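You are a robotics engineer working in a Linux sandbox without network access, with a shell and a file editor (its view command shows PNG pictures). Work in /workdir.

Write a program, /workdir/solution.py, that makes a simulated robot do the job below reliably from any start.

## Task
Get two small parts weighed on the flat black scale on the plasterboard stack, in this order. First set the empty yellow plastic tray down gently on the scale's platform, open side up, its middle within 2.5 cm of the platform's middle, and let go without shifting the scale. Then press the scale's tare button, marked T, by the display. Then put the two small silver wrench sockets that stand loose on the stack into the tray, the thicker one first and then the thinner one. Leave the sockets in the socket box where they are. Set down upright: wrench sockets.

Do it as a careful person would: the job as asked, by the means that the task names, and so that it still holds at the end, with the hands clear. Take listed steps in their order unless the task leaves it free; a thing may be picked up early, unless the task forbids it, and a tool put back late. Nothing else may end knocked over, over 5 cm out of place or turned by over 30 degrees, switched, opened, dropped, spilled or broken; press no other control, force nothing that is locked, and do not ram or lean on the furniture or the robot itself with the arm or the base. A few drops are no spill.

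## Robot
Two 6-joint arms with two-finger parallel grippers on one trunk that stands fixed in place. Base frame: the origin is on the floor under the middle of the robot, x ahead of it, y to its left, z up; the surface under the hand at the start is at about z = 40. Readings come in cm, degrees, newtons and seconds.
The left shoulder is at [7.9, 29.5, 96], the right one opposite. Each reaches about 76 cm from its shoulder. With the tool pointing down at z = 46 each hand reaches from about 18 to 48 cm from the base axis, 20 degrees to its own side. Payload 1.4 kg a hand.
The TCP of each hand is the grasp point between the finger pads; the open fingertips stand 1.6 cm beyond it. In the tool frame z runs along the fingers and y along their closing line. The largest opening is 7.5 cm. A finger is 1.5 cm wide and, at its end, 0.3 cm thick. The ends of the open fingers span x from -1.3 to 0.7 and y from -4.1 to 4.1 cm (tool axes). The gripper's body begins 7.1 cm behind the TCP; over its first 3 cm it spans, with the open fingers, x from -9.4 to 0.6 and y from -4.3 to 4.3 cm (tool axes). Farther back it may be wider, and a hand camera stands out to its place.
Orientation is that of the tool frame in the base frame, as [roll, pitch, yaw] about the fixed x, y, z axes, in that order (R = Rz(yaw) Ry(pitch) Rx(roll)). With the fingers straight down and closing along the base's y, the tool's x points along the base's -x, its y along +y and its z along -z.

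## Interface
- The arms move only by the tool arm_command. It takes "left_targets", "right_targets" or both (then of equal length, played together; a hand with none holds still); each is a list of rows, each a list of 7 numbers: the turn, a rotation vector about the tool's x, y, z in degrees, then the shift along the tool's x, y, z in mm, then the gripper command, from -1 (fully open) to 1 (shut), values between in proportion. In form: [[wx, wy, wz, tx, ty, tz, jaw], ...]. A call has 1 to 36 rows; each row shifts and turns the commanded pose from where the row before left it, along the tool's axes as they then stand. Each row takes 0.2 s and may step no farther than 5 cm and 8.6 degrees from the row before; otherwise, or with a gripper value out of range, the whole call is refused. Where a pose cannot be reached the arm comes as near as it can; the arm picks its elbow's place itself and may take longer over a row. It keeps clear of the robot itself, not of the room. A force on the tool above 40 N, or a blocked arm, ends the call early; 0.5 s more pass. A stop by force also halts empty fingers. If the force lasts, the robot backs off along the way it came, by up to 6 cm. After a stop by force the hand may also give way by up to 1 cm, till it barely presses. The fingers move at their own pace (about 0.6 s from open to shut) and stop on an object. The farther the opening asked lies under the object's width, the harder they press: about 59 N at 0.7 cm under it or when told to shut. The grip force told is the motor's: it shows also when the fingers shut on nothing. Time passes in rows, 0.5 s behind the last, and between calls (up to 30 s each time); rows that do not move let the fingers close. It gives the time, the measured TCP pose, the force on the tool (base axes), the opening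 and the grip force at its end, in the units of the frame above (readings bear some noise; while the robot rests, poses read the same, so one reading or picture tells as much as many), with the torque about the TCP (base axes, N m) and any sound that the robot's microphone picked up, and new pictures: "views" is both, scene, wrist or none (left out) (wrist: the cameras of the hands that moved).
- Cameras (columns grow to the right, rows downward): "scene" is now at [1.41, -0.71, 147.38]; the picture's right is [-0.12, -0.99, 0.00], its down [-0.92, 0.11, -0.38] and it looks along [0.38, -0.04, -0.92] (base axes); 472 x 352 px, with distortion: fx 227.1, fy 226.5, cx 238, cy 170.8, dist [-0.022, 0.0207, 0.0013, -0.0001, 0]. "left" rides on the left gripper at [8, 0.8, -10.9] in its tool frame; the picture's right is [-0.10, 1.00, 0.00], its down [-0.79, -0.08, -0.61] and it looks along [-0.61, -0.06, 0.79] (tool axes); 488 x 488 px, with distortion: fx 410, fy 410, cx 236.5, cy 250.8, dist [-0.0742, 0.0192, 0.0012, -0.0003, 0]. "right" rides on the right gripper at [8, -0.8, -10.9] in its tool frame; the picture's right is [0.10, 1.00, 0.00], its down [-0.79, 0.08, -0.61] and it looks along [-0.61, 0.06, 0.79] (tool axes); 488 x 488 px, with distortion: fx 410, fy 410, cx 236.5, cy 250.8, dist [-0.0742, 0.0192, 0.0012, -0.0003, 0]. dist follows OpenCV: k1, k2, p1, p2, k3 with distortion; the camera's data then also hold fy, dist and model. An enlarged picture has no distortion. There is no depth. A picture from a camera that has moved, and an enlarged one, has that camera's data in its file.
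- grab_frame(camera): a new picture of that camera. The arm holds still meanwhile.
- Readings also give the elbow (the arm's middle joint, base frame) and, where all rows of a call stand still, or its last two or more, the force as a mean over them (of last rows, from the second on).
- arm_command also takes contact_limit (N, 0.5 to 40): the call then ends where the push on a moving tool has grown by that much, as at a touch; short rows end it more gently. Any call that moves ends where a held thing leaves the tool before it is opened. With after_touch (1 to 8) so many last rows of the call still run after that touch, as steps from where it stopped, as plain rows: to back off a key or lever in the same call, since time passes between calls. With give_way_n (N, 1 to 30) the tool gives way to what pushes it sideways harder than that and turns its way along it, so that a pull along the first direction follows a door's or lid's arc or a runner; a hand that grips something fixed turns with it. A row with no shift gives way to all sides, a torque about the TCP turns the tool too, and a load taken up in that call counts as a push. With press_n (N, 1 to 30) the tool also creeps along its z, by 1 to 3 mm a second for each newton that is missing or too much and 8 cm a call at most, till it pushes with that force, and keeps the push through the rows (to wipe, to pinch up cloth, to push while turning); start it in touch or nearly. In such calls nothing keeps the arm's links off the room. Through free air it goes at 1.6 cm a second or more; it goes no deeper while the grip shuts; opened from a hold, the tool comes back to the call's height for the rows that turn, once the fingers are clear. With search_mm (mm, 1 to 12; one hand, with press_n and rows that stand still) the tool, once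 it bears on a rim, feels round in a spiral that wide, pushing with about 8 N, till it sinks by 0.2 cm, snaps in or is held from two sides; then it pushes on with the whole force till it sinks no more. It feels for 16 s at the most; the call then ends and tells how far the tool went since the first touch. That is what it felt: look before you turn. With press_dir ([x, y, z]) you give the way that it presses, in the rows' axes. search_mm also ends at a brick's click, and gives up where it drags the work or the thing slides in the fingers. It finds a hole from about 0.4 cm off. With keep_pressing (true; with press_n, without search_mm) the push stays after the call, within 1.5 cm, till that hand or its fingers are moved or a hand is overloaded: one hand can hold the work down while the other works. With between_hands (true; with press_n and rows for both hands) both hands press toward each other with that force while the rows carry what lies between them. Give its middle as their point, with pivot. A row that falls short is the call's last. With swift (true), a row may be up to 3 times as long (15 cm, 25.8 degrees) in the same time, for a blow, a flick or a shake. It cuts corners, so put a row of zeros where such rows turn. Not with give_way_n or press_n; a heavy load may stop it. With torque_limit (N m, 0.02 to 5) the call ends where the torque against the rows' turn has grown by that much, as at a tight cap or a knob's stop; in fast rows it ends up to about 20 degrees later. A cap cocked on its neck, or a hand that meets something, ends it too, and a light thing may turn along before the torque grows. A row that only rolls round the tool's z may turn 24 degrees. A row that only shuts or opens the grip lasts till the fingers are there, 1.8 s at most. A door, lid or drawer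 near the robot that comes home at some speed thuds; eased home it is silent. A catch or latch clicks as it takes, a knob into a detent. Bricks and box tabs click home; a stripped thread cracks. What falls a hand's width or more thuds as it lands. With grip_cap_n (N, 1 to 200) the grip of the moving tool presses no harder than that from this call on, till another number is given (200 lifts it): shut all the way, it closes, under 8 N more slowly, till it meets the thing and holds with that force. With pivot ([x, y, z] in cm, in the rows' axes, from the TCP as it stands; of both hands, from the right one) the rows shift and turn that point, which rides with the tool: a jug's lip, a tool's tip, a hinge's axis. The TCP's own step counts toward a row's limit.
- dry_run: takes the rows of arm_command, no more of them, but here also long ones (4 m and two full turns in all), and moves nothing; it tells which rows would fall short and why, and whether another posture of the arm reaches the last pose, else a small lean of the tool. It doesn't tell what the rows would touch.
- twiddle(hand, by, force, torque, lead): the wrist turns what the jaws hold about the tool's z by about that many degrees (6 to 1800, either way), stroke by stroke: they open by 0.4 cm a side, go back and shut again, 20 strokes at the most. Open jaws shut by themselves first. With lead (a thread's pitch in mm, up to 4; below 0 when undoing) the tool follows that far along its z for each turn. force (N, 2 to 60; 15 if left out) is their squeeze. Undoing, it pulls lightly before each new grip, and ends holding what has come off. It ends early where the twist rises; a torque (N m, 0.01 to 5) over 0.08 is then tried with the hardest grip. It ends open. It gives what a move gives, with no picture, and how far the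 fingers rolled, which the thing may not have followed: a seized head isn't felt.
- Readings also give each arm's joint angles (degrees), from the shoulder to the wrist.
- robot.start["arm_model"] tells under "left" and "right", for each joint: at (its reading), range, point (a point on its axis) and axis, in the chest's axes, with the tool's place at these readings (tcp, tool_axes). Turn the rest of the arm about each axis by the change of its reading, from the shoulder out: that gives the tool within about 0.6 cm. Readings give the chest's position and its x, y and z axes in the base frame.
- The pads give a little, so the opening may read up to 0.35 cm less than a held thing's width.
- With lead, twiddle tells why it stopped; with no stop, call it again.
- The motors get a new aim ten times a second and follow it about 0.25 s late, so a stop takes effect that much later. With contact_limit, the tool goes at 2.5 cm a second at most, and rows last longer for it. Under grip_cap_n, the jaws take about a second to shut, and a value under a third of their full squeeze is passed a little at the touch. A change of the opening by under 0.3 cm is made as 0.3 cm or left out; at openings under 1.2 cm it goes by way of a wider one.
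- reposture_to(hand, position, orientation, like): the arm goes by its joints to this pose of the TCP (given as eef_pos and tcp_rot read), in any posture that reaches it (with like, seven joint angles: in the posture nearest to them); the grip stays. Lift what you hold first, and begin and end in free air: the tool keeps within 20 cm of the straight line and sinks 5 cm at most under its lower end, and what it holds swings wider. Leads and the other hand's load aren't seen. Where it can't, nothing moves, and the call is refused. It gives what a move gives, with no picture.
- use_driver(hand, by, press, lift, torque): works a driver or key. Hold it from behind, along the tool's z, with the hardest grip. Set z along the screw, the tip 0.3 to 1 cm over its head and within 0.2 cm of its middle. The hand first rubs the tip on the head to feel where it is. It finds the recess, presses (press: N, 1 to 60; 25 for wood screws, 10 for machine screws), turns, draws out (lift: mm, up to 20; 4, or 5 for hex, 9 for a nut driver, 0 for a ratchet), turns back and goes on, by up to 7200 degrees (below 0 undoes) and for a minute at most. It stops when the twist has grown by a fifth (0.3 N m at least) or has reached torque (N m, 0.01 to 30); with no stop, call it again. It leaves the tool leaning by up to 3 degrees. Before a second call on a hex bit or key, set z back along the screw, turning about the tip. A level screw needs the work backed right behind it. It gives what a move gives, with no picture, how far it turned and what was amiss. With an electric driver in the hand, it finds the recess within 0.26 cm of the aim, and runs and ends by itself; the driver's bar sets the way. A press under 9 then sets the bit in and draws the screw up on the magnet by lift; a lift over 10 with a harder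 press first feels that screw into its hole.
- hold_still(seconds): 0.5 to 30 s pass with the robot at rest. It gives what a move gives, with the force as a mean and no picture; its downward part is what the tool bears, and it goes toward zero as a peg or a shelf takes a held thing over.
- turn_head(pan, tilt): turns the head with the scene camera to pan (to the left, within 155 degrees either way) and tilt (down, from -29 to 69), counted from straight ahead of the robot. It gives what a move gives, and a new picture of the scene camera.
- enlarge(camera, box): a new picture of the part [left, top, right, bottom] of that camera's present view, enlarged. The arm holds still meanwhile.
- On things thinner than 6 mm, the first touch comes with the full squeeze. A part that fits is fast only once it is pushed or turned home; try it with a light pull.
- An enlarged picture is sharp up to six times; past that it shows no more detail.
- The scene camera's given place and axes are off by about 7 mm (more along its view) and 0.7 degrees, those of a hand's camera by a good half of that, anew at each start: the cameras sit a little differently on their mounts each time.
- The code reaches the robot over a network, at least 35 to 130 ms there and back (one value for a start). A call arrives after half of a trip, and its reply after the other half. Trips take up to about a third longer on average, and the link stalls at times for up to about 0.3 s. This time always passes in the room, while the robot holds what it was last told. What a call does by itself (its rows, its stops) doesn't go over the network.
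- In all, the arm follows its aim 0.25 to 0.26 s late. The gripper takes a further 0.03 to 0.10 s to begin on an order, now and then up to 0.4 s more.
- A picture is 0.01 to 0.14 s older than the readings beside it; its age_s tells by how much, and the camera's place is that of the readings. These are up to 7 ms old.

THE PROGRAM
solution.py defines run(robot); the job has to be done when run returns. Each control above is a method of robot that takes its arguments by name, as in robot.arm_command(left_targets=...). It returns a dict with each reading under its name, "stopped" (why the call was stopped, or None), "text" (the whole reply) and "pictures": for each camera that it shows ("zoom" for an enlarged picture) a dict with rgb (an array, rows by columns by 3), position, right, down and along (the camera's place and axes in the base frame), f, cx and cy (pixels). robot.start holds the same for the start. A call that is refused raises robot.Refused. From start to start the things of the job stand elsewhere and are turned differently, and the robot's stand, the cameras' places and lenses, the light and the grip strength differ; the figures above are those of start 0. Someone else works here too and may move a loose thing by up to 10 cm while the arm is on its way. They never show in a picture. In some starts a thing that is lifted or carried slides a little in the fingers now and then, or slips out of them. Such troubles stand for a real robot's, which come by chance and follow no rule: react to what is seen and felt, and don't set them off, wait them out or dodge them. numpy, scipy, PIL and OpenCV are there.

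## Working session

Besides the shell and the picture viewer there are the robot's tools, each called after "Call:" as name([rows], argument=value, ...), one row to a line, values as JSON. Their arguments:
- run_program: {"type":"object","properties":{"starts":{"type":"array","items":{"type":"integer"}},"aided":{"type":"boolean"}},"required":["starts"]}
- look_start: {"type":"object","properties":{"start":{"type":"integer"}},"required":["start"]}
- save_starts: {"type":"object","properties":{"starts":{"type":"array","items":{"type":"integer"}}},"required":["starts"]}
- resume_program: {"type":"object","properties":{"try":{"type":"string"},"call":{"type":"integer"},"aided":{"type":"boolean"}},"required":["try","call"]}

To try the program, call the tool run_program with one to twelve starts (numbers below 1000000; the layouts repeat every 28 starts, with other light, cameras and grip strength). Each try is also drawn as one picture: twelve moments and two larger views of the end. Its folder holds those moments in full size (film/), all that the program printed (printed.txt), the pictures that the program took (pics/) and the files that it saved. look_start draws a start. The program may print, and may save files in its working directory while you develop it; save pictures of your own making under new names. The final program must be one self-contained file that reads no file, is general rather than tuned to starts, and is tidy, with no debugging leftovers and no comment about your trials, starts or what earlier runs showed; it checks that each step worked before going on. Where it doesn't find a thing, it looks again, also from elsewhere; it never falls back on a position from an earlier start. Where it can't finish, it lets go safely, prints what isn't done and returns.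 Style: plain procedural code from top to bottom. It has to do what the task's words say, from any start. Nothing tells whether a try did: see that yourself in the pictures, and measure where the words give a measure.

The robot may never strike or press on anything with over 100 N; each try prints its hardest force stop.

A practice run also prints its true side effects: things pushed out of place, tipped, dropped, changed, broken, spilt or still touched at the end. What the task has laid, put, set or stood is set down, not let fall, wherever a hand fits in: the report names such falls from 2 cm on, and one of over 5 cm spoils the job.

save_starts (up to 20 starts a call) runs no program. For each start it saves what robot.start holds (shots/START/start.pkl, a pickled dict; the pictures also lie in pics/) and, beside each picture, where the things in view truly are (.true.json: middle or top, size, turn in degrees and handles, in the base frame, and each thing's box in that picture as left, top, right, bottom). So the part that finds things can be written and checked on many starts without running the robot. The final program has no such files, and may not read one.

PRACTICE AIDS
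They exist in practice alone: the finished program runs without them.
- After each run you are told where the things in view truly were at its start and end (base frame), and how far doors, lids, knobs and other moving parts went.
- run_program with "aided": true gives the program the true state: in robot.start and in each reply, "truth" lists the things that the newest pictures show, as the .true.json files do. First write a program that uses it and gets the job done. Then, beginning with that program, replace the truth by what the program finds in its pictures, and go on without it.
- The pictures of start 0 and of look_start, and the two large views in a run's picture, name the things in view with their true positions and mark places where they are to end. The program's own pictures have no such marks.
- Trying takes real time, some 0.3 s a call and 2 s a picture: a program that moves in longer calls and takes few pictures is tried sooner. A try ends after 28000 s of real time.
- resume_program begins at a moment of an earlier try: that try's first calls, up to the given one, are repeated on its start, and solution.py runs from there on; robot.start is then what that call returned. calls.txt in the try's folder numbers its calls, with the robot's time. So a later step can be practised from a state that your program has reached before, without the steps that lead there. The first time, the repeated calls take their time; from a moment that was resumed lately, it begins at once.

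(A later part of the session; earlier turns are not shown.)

```bash
cd /workdir && wc -l src/*.py && cat src/a_base.py
```

```text
  451 src/a_base.py
  183 src/b_find.py
  201 src/c_tray.py
  120 src/d_sockets.py
   21 src/x_body.py
   29 src/x_collect.py
   14 src/x_lag.py
   30 src/x_tray.py
 1049 total
"""Set the yellow tray on the scale, press tare, then stand the two loose sockets in the tray.

Lengths are in cm and angles in degrees. A "place" is a pair (position, rotation matrix) in the
base frame. The head camera finds the things; a hand's own camera guides the last centimetres,
because the arm's readings are only roughly true. Things are measured by fitting the outlines of
simple shapes to the pictures.
"""
import itertools

import cv2
import numpy as np
from scipy.spatial.transform import Rotation

UP = np.array([0.0, 0.0, 1.0])
BOARD = 40.0                            # height of the stack's top
ORIGIN = np.zeros(3), np.eye(3)
SIDE = {"left": 1, "right": -1}
JOINTS = [0, 1, 3, 4, 5, 6]             # the entries of the joint readings that move
BACKLASH = np.array([0.2, 0.7, 0.3, 0.35, 0.25, 0.2])   # how far each joint trails its command

TRAY_HALF = np.array([7.0, 10.0])       # the tray's frame: middle of its underside, y lengthwise
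TRAY_HEIGHT = 4.5
TRAY_FLOOR = 0.4
TRAY_SHIFT = np.array([-0.6, -1.45, 0.0])
PLATFORM = BOARD + 1.8                  # the scale's frame: middle of its platform, y to the display
SCALE_MIDDLE = np.array([0.0, 1.8])
SCALE_HALF = np.array([8.5, 11.0])
DISPLAY = np.array([0.0, 10.4, 0.0])
DISPLAY_HALF = np.array([3.0, 1.2])
BUTTON = np.array([-5.4, 10.4, 0.3])
SOCKET_HEIGHT = 2.6
SOCKET_WIDTHS = (2.6, 2.3)
SOCKET_BORES = (1.78, 1.59)             # as the head camera sees them

FULL_OPENING = 7.5
FINGERTIP = np.array([0.6, 0.0, 1.65])  # in the tool frame: the corner that is lowest when the tool leans
PAD = np.array([-0.2, 0.0, 0.6])        # the point between the pads that goes on a socket's axis
# The outline of a finger as its camera sees it: (x, distance from the pad's face, z) in the tool frame.
FINGER = np.array([[0.6, 1.1, -1.9], [0.6, 0.7, -0.9], [0.6, 0.55, 0.0], [0.6, 0.27, 1.62],
                   [0.6, 0.0, 1.68], [-0.55, 0.0, 1.62], [-1.2, 0.0, 1.25], [-1.95, 0.0, 0.25]])


class Stuck(Exception):
    """A step that could not be done."""


def give_up(reason):
    raise Stuck(reason)


# ---------------------------------------------------------------- geometry

def turn(vector):
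    return cv2.Rodrigues(np.radians(np.asarray(vector, float)))[0]


def turn_vector(rotation):
    return Rotation.from_matrix(rotation).as_rotvec(degrees=True)


def yaw(angle):
    return turn([0, 0, angle])


def heading_of(vector):
    return np.degrees(np.arctan2(vector[1], vector[0]))


def tool_axes(heading, lean, sideways=0.0):
    """Fingers down, leaning toward the heading and to its left; the camera trails behind."""
    return yaw(heading) @ turn([sideways, 0, 0]) @ turn([0, -lean, 0]) @ np.diag([-1.0, 1.0, -1.0])


def outward(place, points):
    return np.asarray(points, float) @ place[1].T + place[0]


def inward(place, points):
    return (np.asarray(points, float) - place[0]) @ place[1]


def compose(frame, place):
    """A place that is given in a frame, in the base's terms."""
    return outward(frame, place[0]), frame[1] @ place[1]


def relative(frame, place):
    """A place in the terms of a frame."""
    return inward(frame, place[0]), frame[1].T @ place[1]


def shifted(place, shift):
    return place[0] + shift, place[1]


def grid(*axes):
    return np.stack(np.meshgrid(*axes, indexing="ij"), -1).reshape(-1, len(axes))


def span(reach, step):
    return np.arange(-reach, reach + step / 2, step)


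def slab(half, radius, z, middle=(0.0, 0.0)):
    """Points round a level rectangle with rounded corners."""
    angles = np.radians(np.linspace(0, 90, 9))
    inner = np.asarray(half, float) - radius
    arc = inner + radius * np.c_[np.cos(angles), np.sin(angles)]
    steps = np.linspace(0, 1, 6, endpoint=False)
    quarter = np.r_[arc, np.c_[np.full(6, half[0]), steps * inner[1]], np.c_[steps * inner[0], np.full(6, half[1])]]
    points = np.concatenate([quarter * signs for signs in itertools.product((1, -1), repeat=2)])
    return np.c_[points + middle[:2], np.full(len(points), z)]


def disc(width, z):
    return slab((width / 2, width / 2), width / 2, z)


# A shape is a list of convex parts: (points, 1 if the part is brighter than what is round it, else -1).
# Outlines more than 0.5 below a shape's origin are left out: shadows and reflections blur them.
TRAY_SHAPE = [(np.r_[slab(TRAY_HALF, 1.0, TRAY_HEIGHT), slab(TRAY_HALF - 0.1, 1.0, 0.5),
                     slab(TRAY_HALF - 0.5, 0.8, 0.0)], 1)]
PANEL_SHAPE = [(slab(DISPLAY_HALF, 0.0, 0.0, DISPLAY), 1),
               (slab((0.38, 0.09), 0.0, BUTTON[2], BUTTON + [0, -0.38, 0]), 1),
               (slab((0.1, 0.46), 0.0, BUTTON[2], BUTTON), 1)]
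SCALE_SHAPE = PANEL_SHAPE + [(np.r_[slab(SCALE_HALF - 0.13, 1.8, -0.1, SCALE_MIDDLE),
                                    slab(SCALE_HALF - 0.2, 1.8, -1.6, SCALE_MIDDLE)], -1)]


def socket_shape(width, lowest, margin):
    """A socket from that height up, grown by a margin, in a frame at the middle of its foot."""
    return [(np.r_[disc(width + 2 * margin, lowest - margin), disc(width + 2 * margin, SOCKET_HEIGHT - 0.12),
                   disc(width - 0.2, SOCKET_HEIGHT + margin)], 1)]


# ---------------------------------------------------------------- arms

def forward(arm, angles):
    """The tool's place at these joint angles, and how it shifts and turns with each of them."""
    frame, spins, pivots = (arm["chest"], np.eye(3)), [], []
    for axis, point, change in zip(arm["axis"], arm["point"], angles - arm["at"]):
        spins.append(frame[1] @ axis)
        pivots.append(outward(frame, point))
        turned = frame[1] @ turn(axis * change)
        frame = pivots[-1] - turned @ point, turned
    place = compose(frame, arm["tool"])
    return place, np.r_[np.cross(spins, place[0] - np.array(pivots)).T, 15 * np.transpose(spins)]


def solve(arm, place, angles):
    """Joint angles, near the given ones, that bring the tool as near as can be to a place; and the miss in cm."""
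    for _ in range(25):
        (position, rotation), slopes = forward(arm, angles)
        miss = np.r_[place[0] - position, 15 * cv2.Rodrigues(place[1] @ rotation.T)[0].ravel()]
        if np.linalg.norm(miss) < 0.01:
            break
        push = slopes.T @ miss
        slopes = slopes * ~((angles <= arm["low"]) & (push < 0) | (angles >= arm["high"]) & (push > 0))
        step = np.degrees(np.linalg.solve(slopes.T @ slopes + 0.3 * np.eye(6), slopes.T @ miss))
        angles = np.clip(angles + step / max(1, np.abs(step).max() / 25), arm["low"], arm["high"])
    return angles, np.linalg.norm(miss)


def read_place(bot, hand):
    readings = bot["readings"]
    return (np.array(readings[hand + "_eef_pos"], float),
            Rotation.from_euler("xyz", readings[hand + "_tcp_rot"], degrees=True).as_matrix())


def read_angles(bot, hand):
    return solve(bot[hand], read_place(bot, hand), np.array(bot["readings"][hand + "_joint angles"])[JOINTS])[0]


def hand_place(bot, hand):
    """The tool's place as read, put right by the error that the cameras have found."""
    return compose(read_place(bot, hand), bot[hand]["error"])


def align(bot, hand, seen, known):
    """Learn a hand's error from a thing that, going by the hand, is at seen, while it is known to be elsewhere."""
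    bot[hand]["error"] = relative(read_place(bot, hand), compose(known, relative(seen, hand_place(bot, hand))))


def as_read(bot, hand, place):
    return compose(place, relative(bot[hand]["error"], ORIGIN))


def reachable(bot, hand, place, spare):
    """Whether the hand can take this place, and also one that lies so much farther off."""
    position, rotation = as_read(bot, hand, place)
    away = position - bot[hand]["shoulder"]
    farther = position + spare * away / np.linalg.norm(away)
    return all(solve(bot[hand], (point, rotation), bot[hand]["at"])[1] < 0.05 for point in (farther, position))


def opening_of(bot, hand):
    return bot["readings"][hand + "_grip_width"]


def play(bot, hand, rows, **options):
    """Run rows of six numbers with the present opening; tell whether they ran to their end."""
    arm = bot[hand]
    rows = [[float(value) for value in row] + [1 - 2 * arm["opening"] / FULL_OPENING] for row in rows]
    for first in range(0, len(rows), 36):
        bot["readings"] = bot["robot"].arm_command(**{hand + "_targets": rows[first:first + 36]}, **options)
        if bot["readings"]["stopped"]:
            arm["command"] = read_angles(bot, hand)
            return False
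    angles = read_angles(bot, hand)
    arm["command"] = angles + np.clip(arm["command"] - angles, -BACKLASH, BACKLASH)
    return True


def move(bot, hand, place, speed=2.5, **options):
    """Go straight to a place at about so many cm a row, leading each joint by as much as it trails."""
    arm, start, angles = bot[hand], read_place(bot, hand), read_angles(bot, hand)
    shift, spin = relative(start, as_read(bot, hand, place))
    spin = turn_vector(spin)
    count = int(np.ceil(max(np.linalg.norm(shift) / speed, np.linalg.norm(spin) / min(2.5 * speed, 5.0), 2)))
    shares = (1 - np.cos(np.linspace(0, np.pi, count + 1))) / 2
    rows, commanded = [], forward(arm, arm["command"])[0]
    for share, stride in zip(shares[1:], np.diff(shares)):
        before, angles = angles, solve(arm, compose(start, (share * shift, turn(share * spin))), angles)[0]
        arm["command"] = angles + BACKLASH * np.clip((angles - before) / stride / 0.12, -1, 1)
        last, commanded = commanded, forward(arm, arm["command"])[0]
        step = relative(last, commanded)
        row = np.r_[turn_vector(step[1]), 10 * step[0]]
        parts = int(max(np.linalg.norm(row[:3]) / 8.5, np.linalg.norm(row[3:]) / 49)) + 1
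        rows += [row / parts] * parts
    return play(bot, hand, rows, **options)


def nudge(bot, hand, shift, speed=1.0, **options):
    position, rotation = hand_place(bot, hand)
    return move(bot, hand, (position + shift, rotation), speed, **options)


def grip(bot, hand, opening, **options):
    bot[hand]["opening"] = float(np.clip(opening, 0, FULL_OPENING))
    play(bot, hand, np.zeros((2, 6)), **options)
    return opening_of(bot, hand)


def press_down(bot, hand, force, rows=5):
    """Let the hand creep straight down until it bears on something with about that force."""
    direction = read_place(bot, hand)[1].T @ -UP
    play(bot, hand, np.zeros((rows, 6)), press_n=force, press_dir=[float(value) for value in direction])


def yielding(bot, hand, point):
    """The way that the hand gives for each cm that it is pushed up. A thing set down along it is not dragged."""
    away = point - bot[hand]["shoulder"]
    return np.r_[-away[2] * away[:2] / (away[:2] @ away[:2]), 1.0]


def overhead(place):
    """A waypoint above a place that is clear of the things on the stack and of the robot's shoulder."""
    position = place[0] - 5 * place[1][:, 2]
    return np.array([max(position[0], 34), position[1], max(place[0][2], BOARD + 17)]), place[1]


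def park(bot, hand):
    """Rise clear of everything and wait at the side, out of the head camera's way."""
    if hand_place(bot, hand)[0][2] < BOARD + 16:
        move(bot, hand, overhead(hand_place(bot, hand)), 2.0)
    move(bot, hand, (np.array([30, 45 * SIDE[hand], BOARD + 32]), tool_axes(0, 0)), 3.0)


# ---------------------------------------------------------------- pictures

def view_of(picture):
    """A picture without distortion, with its camera's place and lens."""
    lens = np.array([[picture["f"], 0, picture["cx"]], [0, picture.get("fy", picture["f"]), picture["cy"]], [0, 0, 1.0]])
    rgb = np.ascontiguousarray(picture["rgb"])
    if "dist" in picture:
        rgb = cv2.undistort(rgb, lens, np.array(picture["dist"], float))
    rotation = Rotation.from_matrix(np.transpose([picture["right"], picture["down"], picture["along"]])).as_matrix()
    return {"rgb": rgb.astype(np.float32), "lens": lens, "place": (np.array(picture["position"], float), rotation)}


def project(view, points):
    seen = inward(view["place"], points)
    return seen[..., :2] / np.maximum(seen[..., 2:], 0.1) * np.diag(view["lens"])[:2] + view["lens"][:2, 2]


def sample(image, pixels):
    flat = pixels.reshape(-1, 2).astype(np.float32)
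    padded = np.resize(flat, (len(flat) // 1000 + 1, 1000, 2))
    values = cv2.remap(image, padded, None, cv2.INTER_LINEAR, borderMode=cv2.BORDER_REPLICATE)
    return values.reshape(-1, *image.shape[2:])[:len(flat)].reshape(pixels.shape[:-1] + image.shape[2:])


def box_round(view, points):
    """The box of the picture's own proportions that holds these points, for an enlargement."""
    size = np.array(view["rgb"].shape[1::-1])
    pixels = project(view, points)
    half = size / 2 * np.clip((np.ptp(pixels, axis=0) / size).max(), 1 / 6, 1)
    middle = np.clip((pixels.min(0) + pixels.max(0)) / 2, half, size - half)
    return [int(value) for value in np.r_[middle - half, middle + half]]


def head_view(bot, middle, half):
    """An enlarged picture from the head of the square round a point."""
    box = box_round(bot["scene"], middle + np.c_[grid([-1, 1], [-1, 1]) * half, np.zeros(4)])
    view = view_of(bot["robot"].enlarge(camera="scene", box=box)["pictures"]["zoom"])
    return dict(view, place=compose(view["place"], (bot["head offset"] * UP, np.eye(3))))


def camera_place(bot, hand):
    return compose(hand_place(bot, hand), bot[hand]["mount"])


def hand_view(bot, hand, points=None):
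    """A picture from a hand, enlarged round the points if any are given, with the fingers masked."""
    if points is None:
        view = view_of(bot["robot"].grab_frame(camera=hand)["pictures"][hand])
    else:
        box = box_round(dict(bot[hand]["view"], place=camera_place(bot, hand)), points)
        view = view_of(bot["robot"].enlarge(camera=hand, box=box)["pictures"]["zoom"])
    view["place"] = camera_place(bot, hand)
    view["hidden"] = np.zeros(view["rgb"].shape[:2], np.uint8)
    bulk = np.r_[FINGER, [[0.6, 2.9, -5.5], [0.6, 0.0, -5.5], [-8.0, 0.0, -7.0], [-8.0, 2.9, -7.0]]]
    for side in (1, -1):
        corners = (bulk + [0, opening_of(bot, hand) / 2, 0]) * [1, side, 1]
        pixels = project(view, outward(hand_place(bot, hand), corners)).astype(np.int32)
        cv2.fillConvexPoly(view["hidden"], cv2.convexHull(pixels), 1)
    view["hidden"] = cv2.dilate(view["hidden"], np.ones((13, 13), np.uint8))
    return view


def top_view(view, image, middle, half, step):
    """The image as seen from straight above at the middle's height, and the point under each pixel."""
    xs, ys = span(half[0], step), span(half[1], step)
    points = (middle + grid(xs, ys, [0.0])).reshape(len(xs), len(ys), 3)
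    return sample(image, project(view, points)), points


def blur(image, width):
    return cv2.GaussianBlur(image, (0, 0), width)


def lightness(view):
    return blur(np.log(view["rgb"].mean(2) + 12), 0.8)


def yellowness(view):
    """From 0 on the board to 1 on the tray."""
    red, green, blue = cv2.split(blur(view["rgb"], 0.8))
    return np.clip(((np.minimum(red, green) - blue) / (red + green + blue + 20) - 0.08) / 0.14, 0, 1)


def glitter(view, level, gap):
    """From 0 on plain surfaces to 1 on edges so many times sharper than the grain, with gaps between them filled."""
    slopes = np.gradient(blur(lightness(view), 0.5))
    sharp = np.minimum(np.hypot(*slopes), np.hypot(*[slope - blur(slope, 4) for slope in slopes]))
    edges = np.clip(sharp / (level * max(0.004, float(np.median(sharp)))) - 0.5, 0, 1)
    brush = cv2.getStructuringElement(cv2.MORPH_ELLIPSE, (int(gap) | 1, int(gap) | 1))
    return blur(cv2.morphologyEx(edges, cv2.MORPH_CLOSE, brush), 0.8)


def outline(view, shape, place, spacing=4.0):
    """Visible points on the outlines of a shape's parts: in its frame, as pixels, and the way to the darker side."""
    found = []
    for corners, sign in shape:
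        corners = corners[inward(view["place"], outward(place, corners))[:, 2] > 2]
        if len(corners) < 3:
            continue
        pixels = project(view, outward(place, corners))
        ring = cv2.convexHull(pixels.astype(np.float32), returnPoints=False)[:, 0]
        edges = pixels[np.roll(ring, -1)] - pixels[ring]
        lengths = np.linalg.norm(edges, axis=1) + 1e-9
        marks = np.arange(0, lengths.sum(), max(spacing, lengths.sum() / 1500))
        index = np.searchsorted(np.cumsum(lengths), marks, side="right")
        share = ((np.cumsum(lengths)[index] - marks) / lengths[index])[:, None]
        points = share * corners[ring[index]] + (1 - share) * corners[np.roll(ring, -1)[index]]
        found.append(np.c_[points, sign * edges[index, ::-1] * [1, -1] / lengths[index, None]])
    found = np.concatenate(found) if found else np.zeros((0, 5))
    pixels = project(view, outward(place, found[:, :3]))
    keep = ((pixels > 6) & (pixels < np.array(view["rgb"].shape[1::-1]) - 7)).all(1) & (found[:, 2] > -0.5)
    if "hidden" in view:
        keep &= sample(view["hidden"], pixels) == 0
    return found[keep, :3], pixels[keep], found[keep, 3:]


def contrasts(view, image, shape, place, shifts, width, most):
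    """For each shift of the shape, how well its outline parts bright from dark, from -1 to 1."""
    points, _, normals = outline(view, shape, place)
    if len(points) < 10:
        return np.zeros(len(shifts))
    every = len(points) // 80 + 1
    pixels = project(view, outward(place, points[::every]) + shifts[:, None])
    across = width * normals[::every]
    return np.clip((sample(image, pixels - across) - sample(image, pixels + across)) / most, -1, 1).mean(1)


def seek(view, image, shape, place, shifts, width, most):
    return place[0] + shifts[contrasts(view, image, shape, place, shifts, width, most).argmax()], place[1]


def fit(view, image, shape, place, spread, reaches, least):
    """Move a shape until its outline lies on the image's edges.

    The spread tells how far it may shift along and turn about each base axis. The edges are
    sought within the given reaches (pixels), one after the other, and must be as steep as least.
    Returns the new place and the share of the visible outline that lies on an edge.
    """
    def moved(change):
        return place[0] + change[:3] * spread[:3], turn(change[3:] * spread[3:]) @ place[1]

    spread, change, support = np.array(spread, float), np.zeros(6), 0.0
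    for reach in reaches:
        points, pixels, normals = outline(view, shape, moved(change))
        if len(points) < 12:
            return moved(change), 0.0
        steps = span(reach, 0.5)
        slopes = -2 * np.gradient(sample(image, pixels[:, None] + steps[:, None] * normals[:, None]), axis=1)
        slopes = cv2.blur(slopes, (3, 1))
        edges = pixels + steps[(slopes * (1 - 0.4 * (steps / reach) ** 2)).argmax(1), None] * normals
        steep = slopes.max(1) > least

        def misses(trial):
            return ((project(view, outward(moved(trial), points)) - edges) * normals).sum(1)

        for _ in range(4):
            miss = misses(change)
            gains = np.transpose([(misses(change + 1e-3 * unit) - miss) / 1e-3 for unit in np.eye(6)])
            weights = steep / (1 + (miss / (0.3 * reach)) ** 2) / 9
            change = change - np.linalg.solve(gains.T * weights @ gains + np.eye(6), gains.T @ (weights * miss) + change)
        support = float(np.mean(steep & (np.abs(misses(change)) < 2.0)))
    return moved(change), support


def calibrate_mount(bot, hand, views):
    """Find where a hand's camera truly sits from the open fingers, which stay put in its pictures."""
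    lights = [lightness(view) for view in views]
    line = np.concatenate([np.linspace(a, b, 6, endpoint=False) for a, b in zip(FINGER, FINGER[1:])])
    view = dict(views[0], place=bot[hand]["mount"])
    shift, worst = np.zeros(3), 0.0
    for reach, step in ((1.2, 0.1), (0.12, 0.02)):
        shifts = shift + grid(*[span(reach, step)] * 3)
        scores = []
        for side in (1, -1):
            points = (line + [0, FULL_OPENING / 2, 0]) * [1, side, 1]
            along = np.gradient(project(view, points), axis=0)
            across = 1.5 * side * along[:, ::-1] * [-1, 1] / np.linalg.norm(along, axis=1, keepdims=True)
            pixels = project(view, points - shifts[:, None])
            steps = [np.tanh((sample(light, pixels + across) - sample(light, pixels - across)) / 0.6) for light in lights]
            scores.append(np.max(np.mean(steps, axis=2), axis=0))
        best = np.argmax(scores[0] + scores[1] - 0.01 * (shifts ** 2).sum(1))
        shift, worst = shifts[best], min(scores[0][best], scores[1][best])
    return shift, worst
```

```bash
cd /workdir && cat src/b_find.py
```

```text
# ---------------------------------------------------------------- finding things from the head

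def blobs(mask, points, smallest):
    """Middle, long side, short side and heading of the long side of each patch in a top view."""
    count, labels = cv2.connectedComponents(mask.astype(np.uint8))
    found = []
    for label in np.nonzero(np.bincount(labels.ravel(), minlength=count)[1:] >= smallest)[0] + 1:
        middle, sides, angle = cv2.minAreaRect(points[labels == label][:, :2].astype(np.float32))
        found.append((np.array(middle), max(sides), min(sides), angle + 90 * (sides[1] > sides[0])))
    return found


def without_tray(view):
    hidden = cv2.dilate((yellowness(view) > 0.5).astype(np.uint8), np.ones((5, 5), np.uint8))
    return dict(view, hidden=np.maximum(hidden, view.get("hidden", hidden)))


def spot_scale(view, middle, half):
    """The scale's place, from its pale display and white T on the black top, or None."""
    light = lightness(view)
    view = without_tray(view)
    top, points = top_view(view, np.where(view["hidden"] > 0, np.percentile(light, 2), light).astype(np.float32),
                           np.r_[middle[:2], PLATFORM], half, 0.15)
    pale = cv2.morphologyEx(top, cv2.MORPH_TOPHAT, np.ones((23, 23), np.uint8)) > 0.55
    best, best_score = None, 0.35
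    for centre, length, width, angle in blobs(pale, points, 200):
        if abs(length - 2 * DISPLAY_HALF[0]) > 1.0 or not 1.4 < width < 3.2:
            continue
        for rotation in (yaw(angle), yaw(angle + 180)):
            place = np.r_[centre, PLATFORM] - rotation @ DISPLAY, rotation
            letter = sample(top, (outward(place, BUTTON + grid(span(0.4, 0.2), span(0.4, 0.2), [0])) - points[0, 0])[:, 1::-1] / 0.15)
            place, support = fit(view, light, SCALE_SHAPE, place, [1, 1, 0.01, 0.01, 0.01, 5], (6, 4, 3), 0.04)
            if np.ptp(letter) > 0.3 and support > best_score:
                best, best_score = place, support
    return best


def spot_tray(view, middle, half):
    """The place of the yellow patch that has the tray's size, standing at the middle's height, or None."""
    yellow = yellowness(view)
    top, points = top_view(view, yellow, middle + TRAY_HEIGHT * UP, half, 0.3)
    best, best_score = None, 0.5
    for centre, length, width, angle in blobs(top > 0.5, points, 1200):
        if not (16 < length < 26 and 11 < width < 20):
            continue
        place = np.r_[centre, middle[2]], yaw(angle % 180 - 90)
        place, support = fit(view, yellow, TRAY_SHAPE, place, [3, 3, 0.01, 0.01, 0.01, 10], (20, 12, 6, 3), 0.08)
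        if support > best_score:
            best, best_score = place, support
    return best


def face(bot, pan, tilt):
    if bot.get("head") != (pan, tilt):
        bot["readings"] = bot["robot"].turn_head(pan=pan, tilt=tilt)
        bot["scene"] = view_of(bot["readings"]["pictures"]["scene"])
        bot["head"] = pan, tilt


def search(bot, spot):
    """Find the scale or the tray in a wide picture, from one side after another, and measure it in a close one."""
    for pan, tilt, middle in ((0, 66, [48, 0]), (-30, 62, [48, -35]), (30, 62, [48, 35]), (0, 56, [65, 0])):
        face(bot, pan, tilt)
        middle, half = np.r_[middle, BOARD], np.array([28, 52])
        place = spot(head_view(bot, middle, half * [1, 0.9]), middle, half)
        if place is not None:
            place = spot(head_view(bot, place[0], 15), np.r_[place[0][:2], ground_at(bot, place[0])], (18, 18))
        if place is not None:
            return place
    return None


def ground_at(bot, point):
    """The height of the scale or of the board, whichever lies under a point."""
    return PLATFORM if "scale" in bot and beyond(bot["scale"], SCALE_MIDDLE, SCALE_HALF, point) < 0 else BOARD


def find_scale(bot):
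    """Find the scale, and from its known size how far along its view the head camera truly sits."""
    bot["scale"] = search(bot, spot_scale) or give_up("the scale was not found")
    view = head_view(bot, bot["scale"][0], 15)
    seen, support = fit(view, lightness(view), SCALE_SHAPE, bot["scale"], [4, 4, 4, 0.01, 0.01, 2], (8, 6, 4, 3), 0.04)
    if support > 0.7:
        bot["head offset"] = (bot["scale"][0] - seen[0]) @ view["place"][1][:, 2]


def survey(bot):
    """Measure the scale and the tray afresh. Returns the close picture of the scale."""
    face(bot, 0, 66)
    view = head_view(bot, bot["scale"][0], 17)
    scale = spot_scale(view, bot["scale"][0], (16, 22))
    if scale is None:
        scale = search(bot, spot_scale) or bot["scale"]
        view = head_view(bot, scale[0], 17)
    bot["scale"] = scale
    tray = spot_tray(view, scale[0], (16, 22))
    if tray is None or np.linalg.norm(tray[0] - scale[0]) > 6:
        tray = search(bot, spot_tray) or give_up("the tray was not found")
    bot["tray"] = tray
    return view


def shows_zero(view, scale):
    """Whether the display's text is as short as "0 g"."""
    points = outward(scale, DISPLAY + grid(span(2.8, 0.05), span(0.45, 0.15) + 0.15, [0]))
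    light = sample(lightness(view), project(view, points)).reshape(-1, 7)
    ink = np.percentile(light, 75) - light.min(1)
    columns = np.nonzero(ink > max(0.45 * ink.max(), 0.15))[0]
    print('display', round(float(ink.max()), 2), len(columns) and round(np.ptp(columns) * 0.05, 2))  # DEV
    return len(columns) > 0 and 2.0 < 0.05 * np.ptp(columns) < 3.4


def follow_tray(view, guess, spread):
    """The tray's place near a guess, or None. The spread tells how unsure its position, height and tilt are."""
    yellow = yellowness(view)
    sideways, height, tilt = spread
    place = seek(view, yellow, TRAY_SHAPE, guess, grid(span(4, 0.4), span(4, 0.4), [0]), 6, 0.7)
    place, support = fit(view, yellow, TRAY_SHAPE, place, [sideways, sideways, height, tilt, tilt, 5], (20, 12, 6, 4, 3), 0.08)
    return place if support > 0.4 else None


def follow_socket(view, guess, width, reach):
    """A socket's place near a guess, from its polished mouth and then its whole outline, or None."""
    pixel = inward(view["place"], guess[0])[2] / view["lens"][0, 0]
    size = width / pixel
    image, mouth = glitter(view, 5, size / 5), socket_shape(width, SOCKET_HEIGHT - 0.15, 1.5 * pixel)
    place = seek(view, image, mouth, guess, grid(span(reach, 0.2), span(reach, 0.2), span(1.5, 0.75)), size / 10, 0.7)
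    place, first = fit(view, image, mouth, place, [2, 2, 2, 3, 3, 0.01], size * np.array([0.2, 0.12, 0.06, 0.04]), 0.08)
    place, second = fit(view, glitter(view, 3, 7), socket_shape(width, -0.03, 1.5 * pixel), place,
                        [1, 1, 1, 4, 4, 0.01], (10, 6, 4, 3), 0.06)
    print('socket support', round(first, 2), round(second, 2), turn_vector(place[1] @ guess[1].T).round(1))  # DEV
    return place if first > 0.3 and second > 0.45 else None


def spot_sockets(view, middle, half, ground):
    """Foot and bore of each socket that stands on the ground's height: a round dark hole in a bright rim."""
    step, bores = 0.08, np.arange(1.2, 2.4, 0.08)
    top, points = top_view(view, lightness(view), np.r_[middle[:2], ground + SOCKET_HEIGHT], half, step)
    slopes = np.array(np.gradient(top)) / step
    slopes /= np.linalg.norm(slopes, axis=0) + 0.8
    offsets = np.array(np.meshgrid(span(1.6, step), span(1.6, step), indexing="ij"))
    distance = np.linalg.norm(offsets, axis=0) + 1e-6
    rings = [np.exp(-((distance - bore / 2) / 0.06) ** 2) for bore in bores]
    scores = np.array([sum(cv2.filter2D(slope, -1, offset / distance * ring / ring.sum())
                           for slope, offset in zip(slopes, offsets)) for ring in rings])
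    best, found = scores.max(0), []
    for row, column in np.argwhere((best == cv2.dilate(best, np.ones((25, 25)))) & (best > 0.6)):
        bore = np.average(bores, weights=np.maximum(scores[:, row, column] - 0.7 * best[row, column], 0))
        pixel = project(view, points[row, column])
        if 1.42 < bore < 2.05 and ((pixel > 20) & (pixel < np.array(view["rgb"].shape[1::-1]) - 20)).all():
            found.append((points[row, column] - SOCKET_HEIGHT * UP, bore))
            print('hole', found[-1][0].round(1), round(bore, 2), round(float(best[row, column]), 2))  # DEV
    return found


def beyond(place, middle, half, points):
    """How far points lie outside a level rectangle in a frame; negative within it."""
    excess = np.abs(inward(place, points)[..., :2] - middle) - half
    return np.linalg.norm(np.maximum(excess, 0), axis=-1) + np.minimum(excess.max(-1), 0)


def sockets_in_tray(bot):
    tray = bot["tray"]
    found = spot_sockets(head_view(bot, tray[0], 12), tray[0], (13, 13), tray[0][2] + TRAY_FLOOR)
    return [socket for socket in found if beyond(tray, 0, TRAY_HALF, socket[0]) < -1]


def loose_sockets(bot, wanted):
    """The sockets that stand on the stack, the widest first; the search spreads from beside the scale's display."""
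    beside = outward(bot["scale"], [-9, 22, 0])
    tiles = sorted(grid([34, 54], [-45, -15, 15, 45], [BOARD]), key=lambda tile: np.linalg.norm(tile - beside))
    found = []
    for (pan, tilt), tile in itertools.product(((0, 66), (30, 62), (-30, 62)), [beside] + tiles):
        face(bot, pan, tilt)
        for foot, bore in spot_sockets(head_view(bot, tile, 12), tile, (16, 22), BOARD):
            if (beyond(bot["scale"], SCALE_MIDDLE, SCALE_HALF, foot) > 0.5
                    and all(np.linalg.norm(foot - other[0]) > 2 for other in found)):
                found.append((foot, bore))
        if len(found) >= wanted:
            break
    return sorted(found, key=lambda socket: -socket[1])
```

```bash
cd /workdir && cat src/c_tray.py
```

```text
# ---------------------------------------------------------------- getting ready

def get_ready(robot):
    start = robot.start
    bot = {"robot": robot, "readings": start, "head offset": 0.0}
    for hand in SIDE:
        model, view = start["arm_model"][hand], view_of(start["pictures"][hand])
        arm = bot[hand] = {key: np.array(model[key], float)[JOINTS] for key in ("axis", "point", "at", "range")}
        arm["chest"] = np.array(start["chest position"], float)
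        arm["shoulder"] = arm["chest"] + arm["point"][0]
        arm["tool"] = np.array(model["tcp"], float), Rotation.from_matrix(np.transpose(model["tool_axes"])).as_matrix()
        arm["low"], arm["high"] = arm["range"].T + np.outer([1, -1], [3, 1.0, 6, 3, 3, 3])
        arm["command"], arm["opening"], arm["error"] = arm["at"], FULL_OPENING, ORIGIN
        arm["view"], arm["mount"] = view, relative(read_place(bot, hand), view["place"])
    return bot


def calibrate(bot, hand):
    """Look at the fingers against several backgrounds until both stand out."""
    views = [bot[hand]["view"]]
    for x, y, height in ((24, 22, 22), (28, 27, 19), (32, 32, 20), (36, 18, 26)):
        move(bot, hand, (np.array([x, y * SIDE[hand], BOARD + height]), tool_axes(0, 0)), 3.0)
        views.append(hand_view(bot, hand))
        shift, clearness = calibrate_mount(bot, hand, views)
        if clearness > 0.55:
            break
    if clearness > 0.25:
        bot[hand]["mount"] = shifted(bot[hand]["mount"], shift)


# ---------------------------------------------------------------- the tray

def tray_goal(bot, flipped):
    """The tray's place on the platform, a little off the middle so that the button stays free."""
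    return compose(bot["scale"], (TRAY_SHIFT, yaw(180 * flipped)))


def tray_sits_well(bot):
    place = relative(bot["scale"], bot["tray"])
    corners = outward(place, slab(TRAY_HALF, 1.0, 0.0))
    print('tray in scale', place[0].round(2), round(heading_of(place[1][:, 0]), 1), true_tray())  # DEV
    return np.linalg.norm(place[0][:2]) < 2.15 and corners[:, 1].max() < BUTTON[1] - 0.9


def plan_tray(bot):
    """Choose a hand and a pinch on one wall (in the tray's frame) with which it reaches the tray and its goal."""
    options = itertools.product(("right", "left"), (0, 180, 90, 270), (0.0, 2.0, 4.0), (20, 26, 31, 36, 41))
    options = sorted(options, key=lambda option: option[3] + 3 * option[2] + 30 * (option[1] % 180 > 0))
    for spare, (hand, heading, back, lean) in itertools.product((2.0, 1.0, 0.0), options):
        across = np.abs(yaw(heading).T @ np.r_[TRAY_HALF, 0])[1]
        pinch = yaw(heading) @ [-back, SIDE[hand] * (across - 0.15), TRAY_HEIGHT - 1.0], tool_axes(heading, lean)
        flipped = (bot["scale"][1] @ pinch[1])[0, 2] < 0
        places = compose(bot["tray"], pinch), compose(tray_goal(bot, flipped), pinch)
        if all(place[1][0, 2] > -0.1 and reachable(bot, hand, place, spare) for place in places):
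            print('spare', spare, hand, heading, back, lean)  # DEV
            return hand, pinch, flipped
    give_up("the tray lies out of reach")


def align_on_tray(bot, hand, view, first):
    """Learn the hand's error from a picture of the tray; tell whether the tray stands where it should."""
    seen = follow_tray(view, bot["tray"], (3, 1.5, 4) if first else (1.5, 0.5, 1))
    if seen is None:
        return False
    before = bot[hand]["error"]
    align(bot, hand, seen, bot["tray"])
    print('on tray', error_of(bot, hand))  # DEV
    if np.linalg.norm(bot[hand]["error"][0] - before[0]) > (4.0 if first else 1.5):
        bot[hand]["error"] = ORIGIN
        return False
    view["place"] = camera_place(bot, hand)
    return True


def pinch_tray(bot, hand, pinch):
    """Lead the fingers down either side of the wall by the hand's camera and shut them."""
    target = compose(bot["tray"], pinch)
    ahead = yaw(heading_of(target[1][:, 2]))
    bot[hand]["opening"] = FULL_OPENING
    move(bot, hand, overhead(target))
    for back, height in ((8, 7.5), (4, 4.5), (0, 0)):
        if not (move(bot, hand, shifted(target, ahead @ [-back, 0, height]), 1.2)
                and align_on_tray(bot, hand, hand_view(bot, hand), back == 8)):
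            return False
    if np.linalg.norm(hand_place(bot, hand)[0] - target[0]) > 0.6:
        move(bot, hand, target, 1.0)
    grip(bot, hand, 2.0)
    grip(bot, hand, 0.0, grip_cap_n=200)
    return holds_tray(bot, hand)


def holds_tray(bot, hand):
    return 0.08 < opening_of(bot, hand) < 0.9


def watch_tray(bot, hand, hold, over_scale):
    """The carried tray's place as the head sees it; over the scale also how far its free end sags."""
    wrist = hand_place(bot, hand)
    guess = compose(wrist, relative(hold, ORIGIN))
    view = head_view(bot, guess[0], 17)
    tilted = follow_tray(view, guess, (3, 0.6, 5)) if over_scale else None
    if tilted is not None:
        sag = turn([np.clip(turn_vector(tilted[1] @ guess[1].T)[0], -6, 6), 0, 0])
        guess = wrist[0] + sag @ (guess[0] - wrist[0]), sag @ guess[1]
    return follow_tray(view, guess, (3, 0.01, 0.01)) or guess


def carry_tray(bot, hand, flipped):
    """Lift the pinched tray, bring it over the platform and lower it; the head camera checks each stage."""
    hold = relative(bot["tray"], hand_place(bot, hand))
    goal = tray_goal(bot, flipped)
    way = yielding(bot, hand, compose(goal, hold)[0])
    lifted = np.r_[bot["tray"][0][:2], PLATFORM + 2.8], bot["tray"][1]
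    stops = [lifted, ((lifted[0] + goal[0] + 2.6 * UP) / 2, goal[1]), shifted(goal, 2.4 * UP),
             shifted(goal, 0.7 * way + 0.8 * UP), shifted(goal, 0.7 * way)]
    for index, stop in enumerate(stops):
        if not (move(bot, hand, compose(stop, hold), 1.2) and holds_tray(bot, hand)):
            return
        tray = watch_tray(bot, hand, hold, index > 0)
        print('tray', (tray[0] - goal[0]).round(2), turn_vector(tray[1] @ goal[1].T).round(1), opening_of(bot, hand), true_tray())  # DEV
        hold = relative(tray, hand_place(bot, hand))
    move(bot, hand, compose(goal, hold), 0.2)
    print('down', robot_truth(bot))  # DEV


def let_go(bot, hand, gap):
    """Ease the grip, open to so much more than the held width and rise straight out."""
    width = opening_of(bot, hand)
    if width < FULL_OPENING - 1:
        grip(bot, hand, width + 0.4)
        grip(bot, hand, width + gap)
    nudge(bot, hand, 5.5 * UP, 0.8)


def set_tray(bot):
    for _ in range(6):
        hand, pinch, flipped = plan_tray(bot)
        if pinch_tray(bot, hand, pinch):
            carry_tray(bot, hand, flipped)
        let_go(bot, hand, 2.0)
        park(bot, hand)
        survey(bot)
        if tray_sits_well(bot):
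            return
    give_up("the tray would not come to rest on the platform")


# ---------------------------------------------------------------- the tare button

def plan_button(bot):
    """Choose a hand and a pose with its shut fingers on the button, leaning away from the tray."""
    for spare, lean, hand in itertools.product((2.0, 1.0, 0.0), (15, 21, 27, 33), SIDE):
        heading = 0 if bot["scale"][1][0, 0] > 0 else 180
        axes = tool_axes(heading, lean, -13 if heading == 0 else 13)
        touch = compose(bot["scale"], (BUTTON + [0, 0.1, 0] - axes @ FINGERTIP, axes))
        if reachable(bot, hand, shifted(touch, -0.8 * UP), spare):
            print('button plan', spare, lean, hand)  # DEV
            return hand, touch
    give_up("the tare button lies out of reach")


def reach_button(bot, hand, touch):
    """Lead the shut fingers to just above the button by the hand's camera; tell whether they got there."""
    bot[hand]["opening"] = 0.0
    move(bot, hand, overhead(touch))
    for height in (7.0, 3.0, 1.0, 0.7, 0.5):
        move(bot, hand, shifted(touch, height * UP - max(height - 3, 0) / 2 * touch[1][:, 2]), 1.0)
        view = hand_view(bot, hand)
        if not align_on_tray(bot, hand, view, height > 5):
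            return False
        view, light = without_tray(view), lightness(view)
        seen = seek(view, light, PANEL_SHAPE, bot["scale"], grid(span(1.2, 0.1), span(1.2, 0.1), [0]), 3, 0.5)
        seen, support = fit(view, light, PANEL_SHAPE, seen, [1, 1, 0.05, 0.01, 0.01, 0.01], (6, 4, 3), 0.04)
        if support > 0.5:
            align(bot, hand, seen, bot["scale"])
        off = hand_place(bot, hand)[0] - touch[0]
        print('button', round(support, 2), error_of(bot, hand), 'off', off.round(2))  # DEV
        if off[2] < 1.5 and np.linalg.norm(off[:2]) < (0.3 if height > 0.5 else 0.55):
            return True
    return False


def tare(bot):
    """Press the button until the display shows zero; where it can't be read, the button's click must do."""
    clicks = 0
    for force in (3, 4, 6, 9, 12):
        hand, touch = plan_button(bot)
        if reach_button(bot, hand, touch):
            press_down(bot, hand, force, 6)
            clicks += "click" in bot["readings"]["text"]
            print('pressed', (hand_place(bot, hand)[0] - touch[0]).round(2), clicks)  # DEV
        nudge(bot, hand, 3 * UP)
        park(bot, hand)
        view = survey(bot)
        if not tray_sits_well(bot):
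            set_tray(bot)
        elif shows_zero(view, bot["scale"]) or clicks > 1:
            return
    give_up("the display does not show zero")
```

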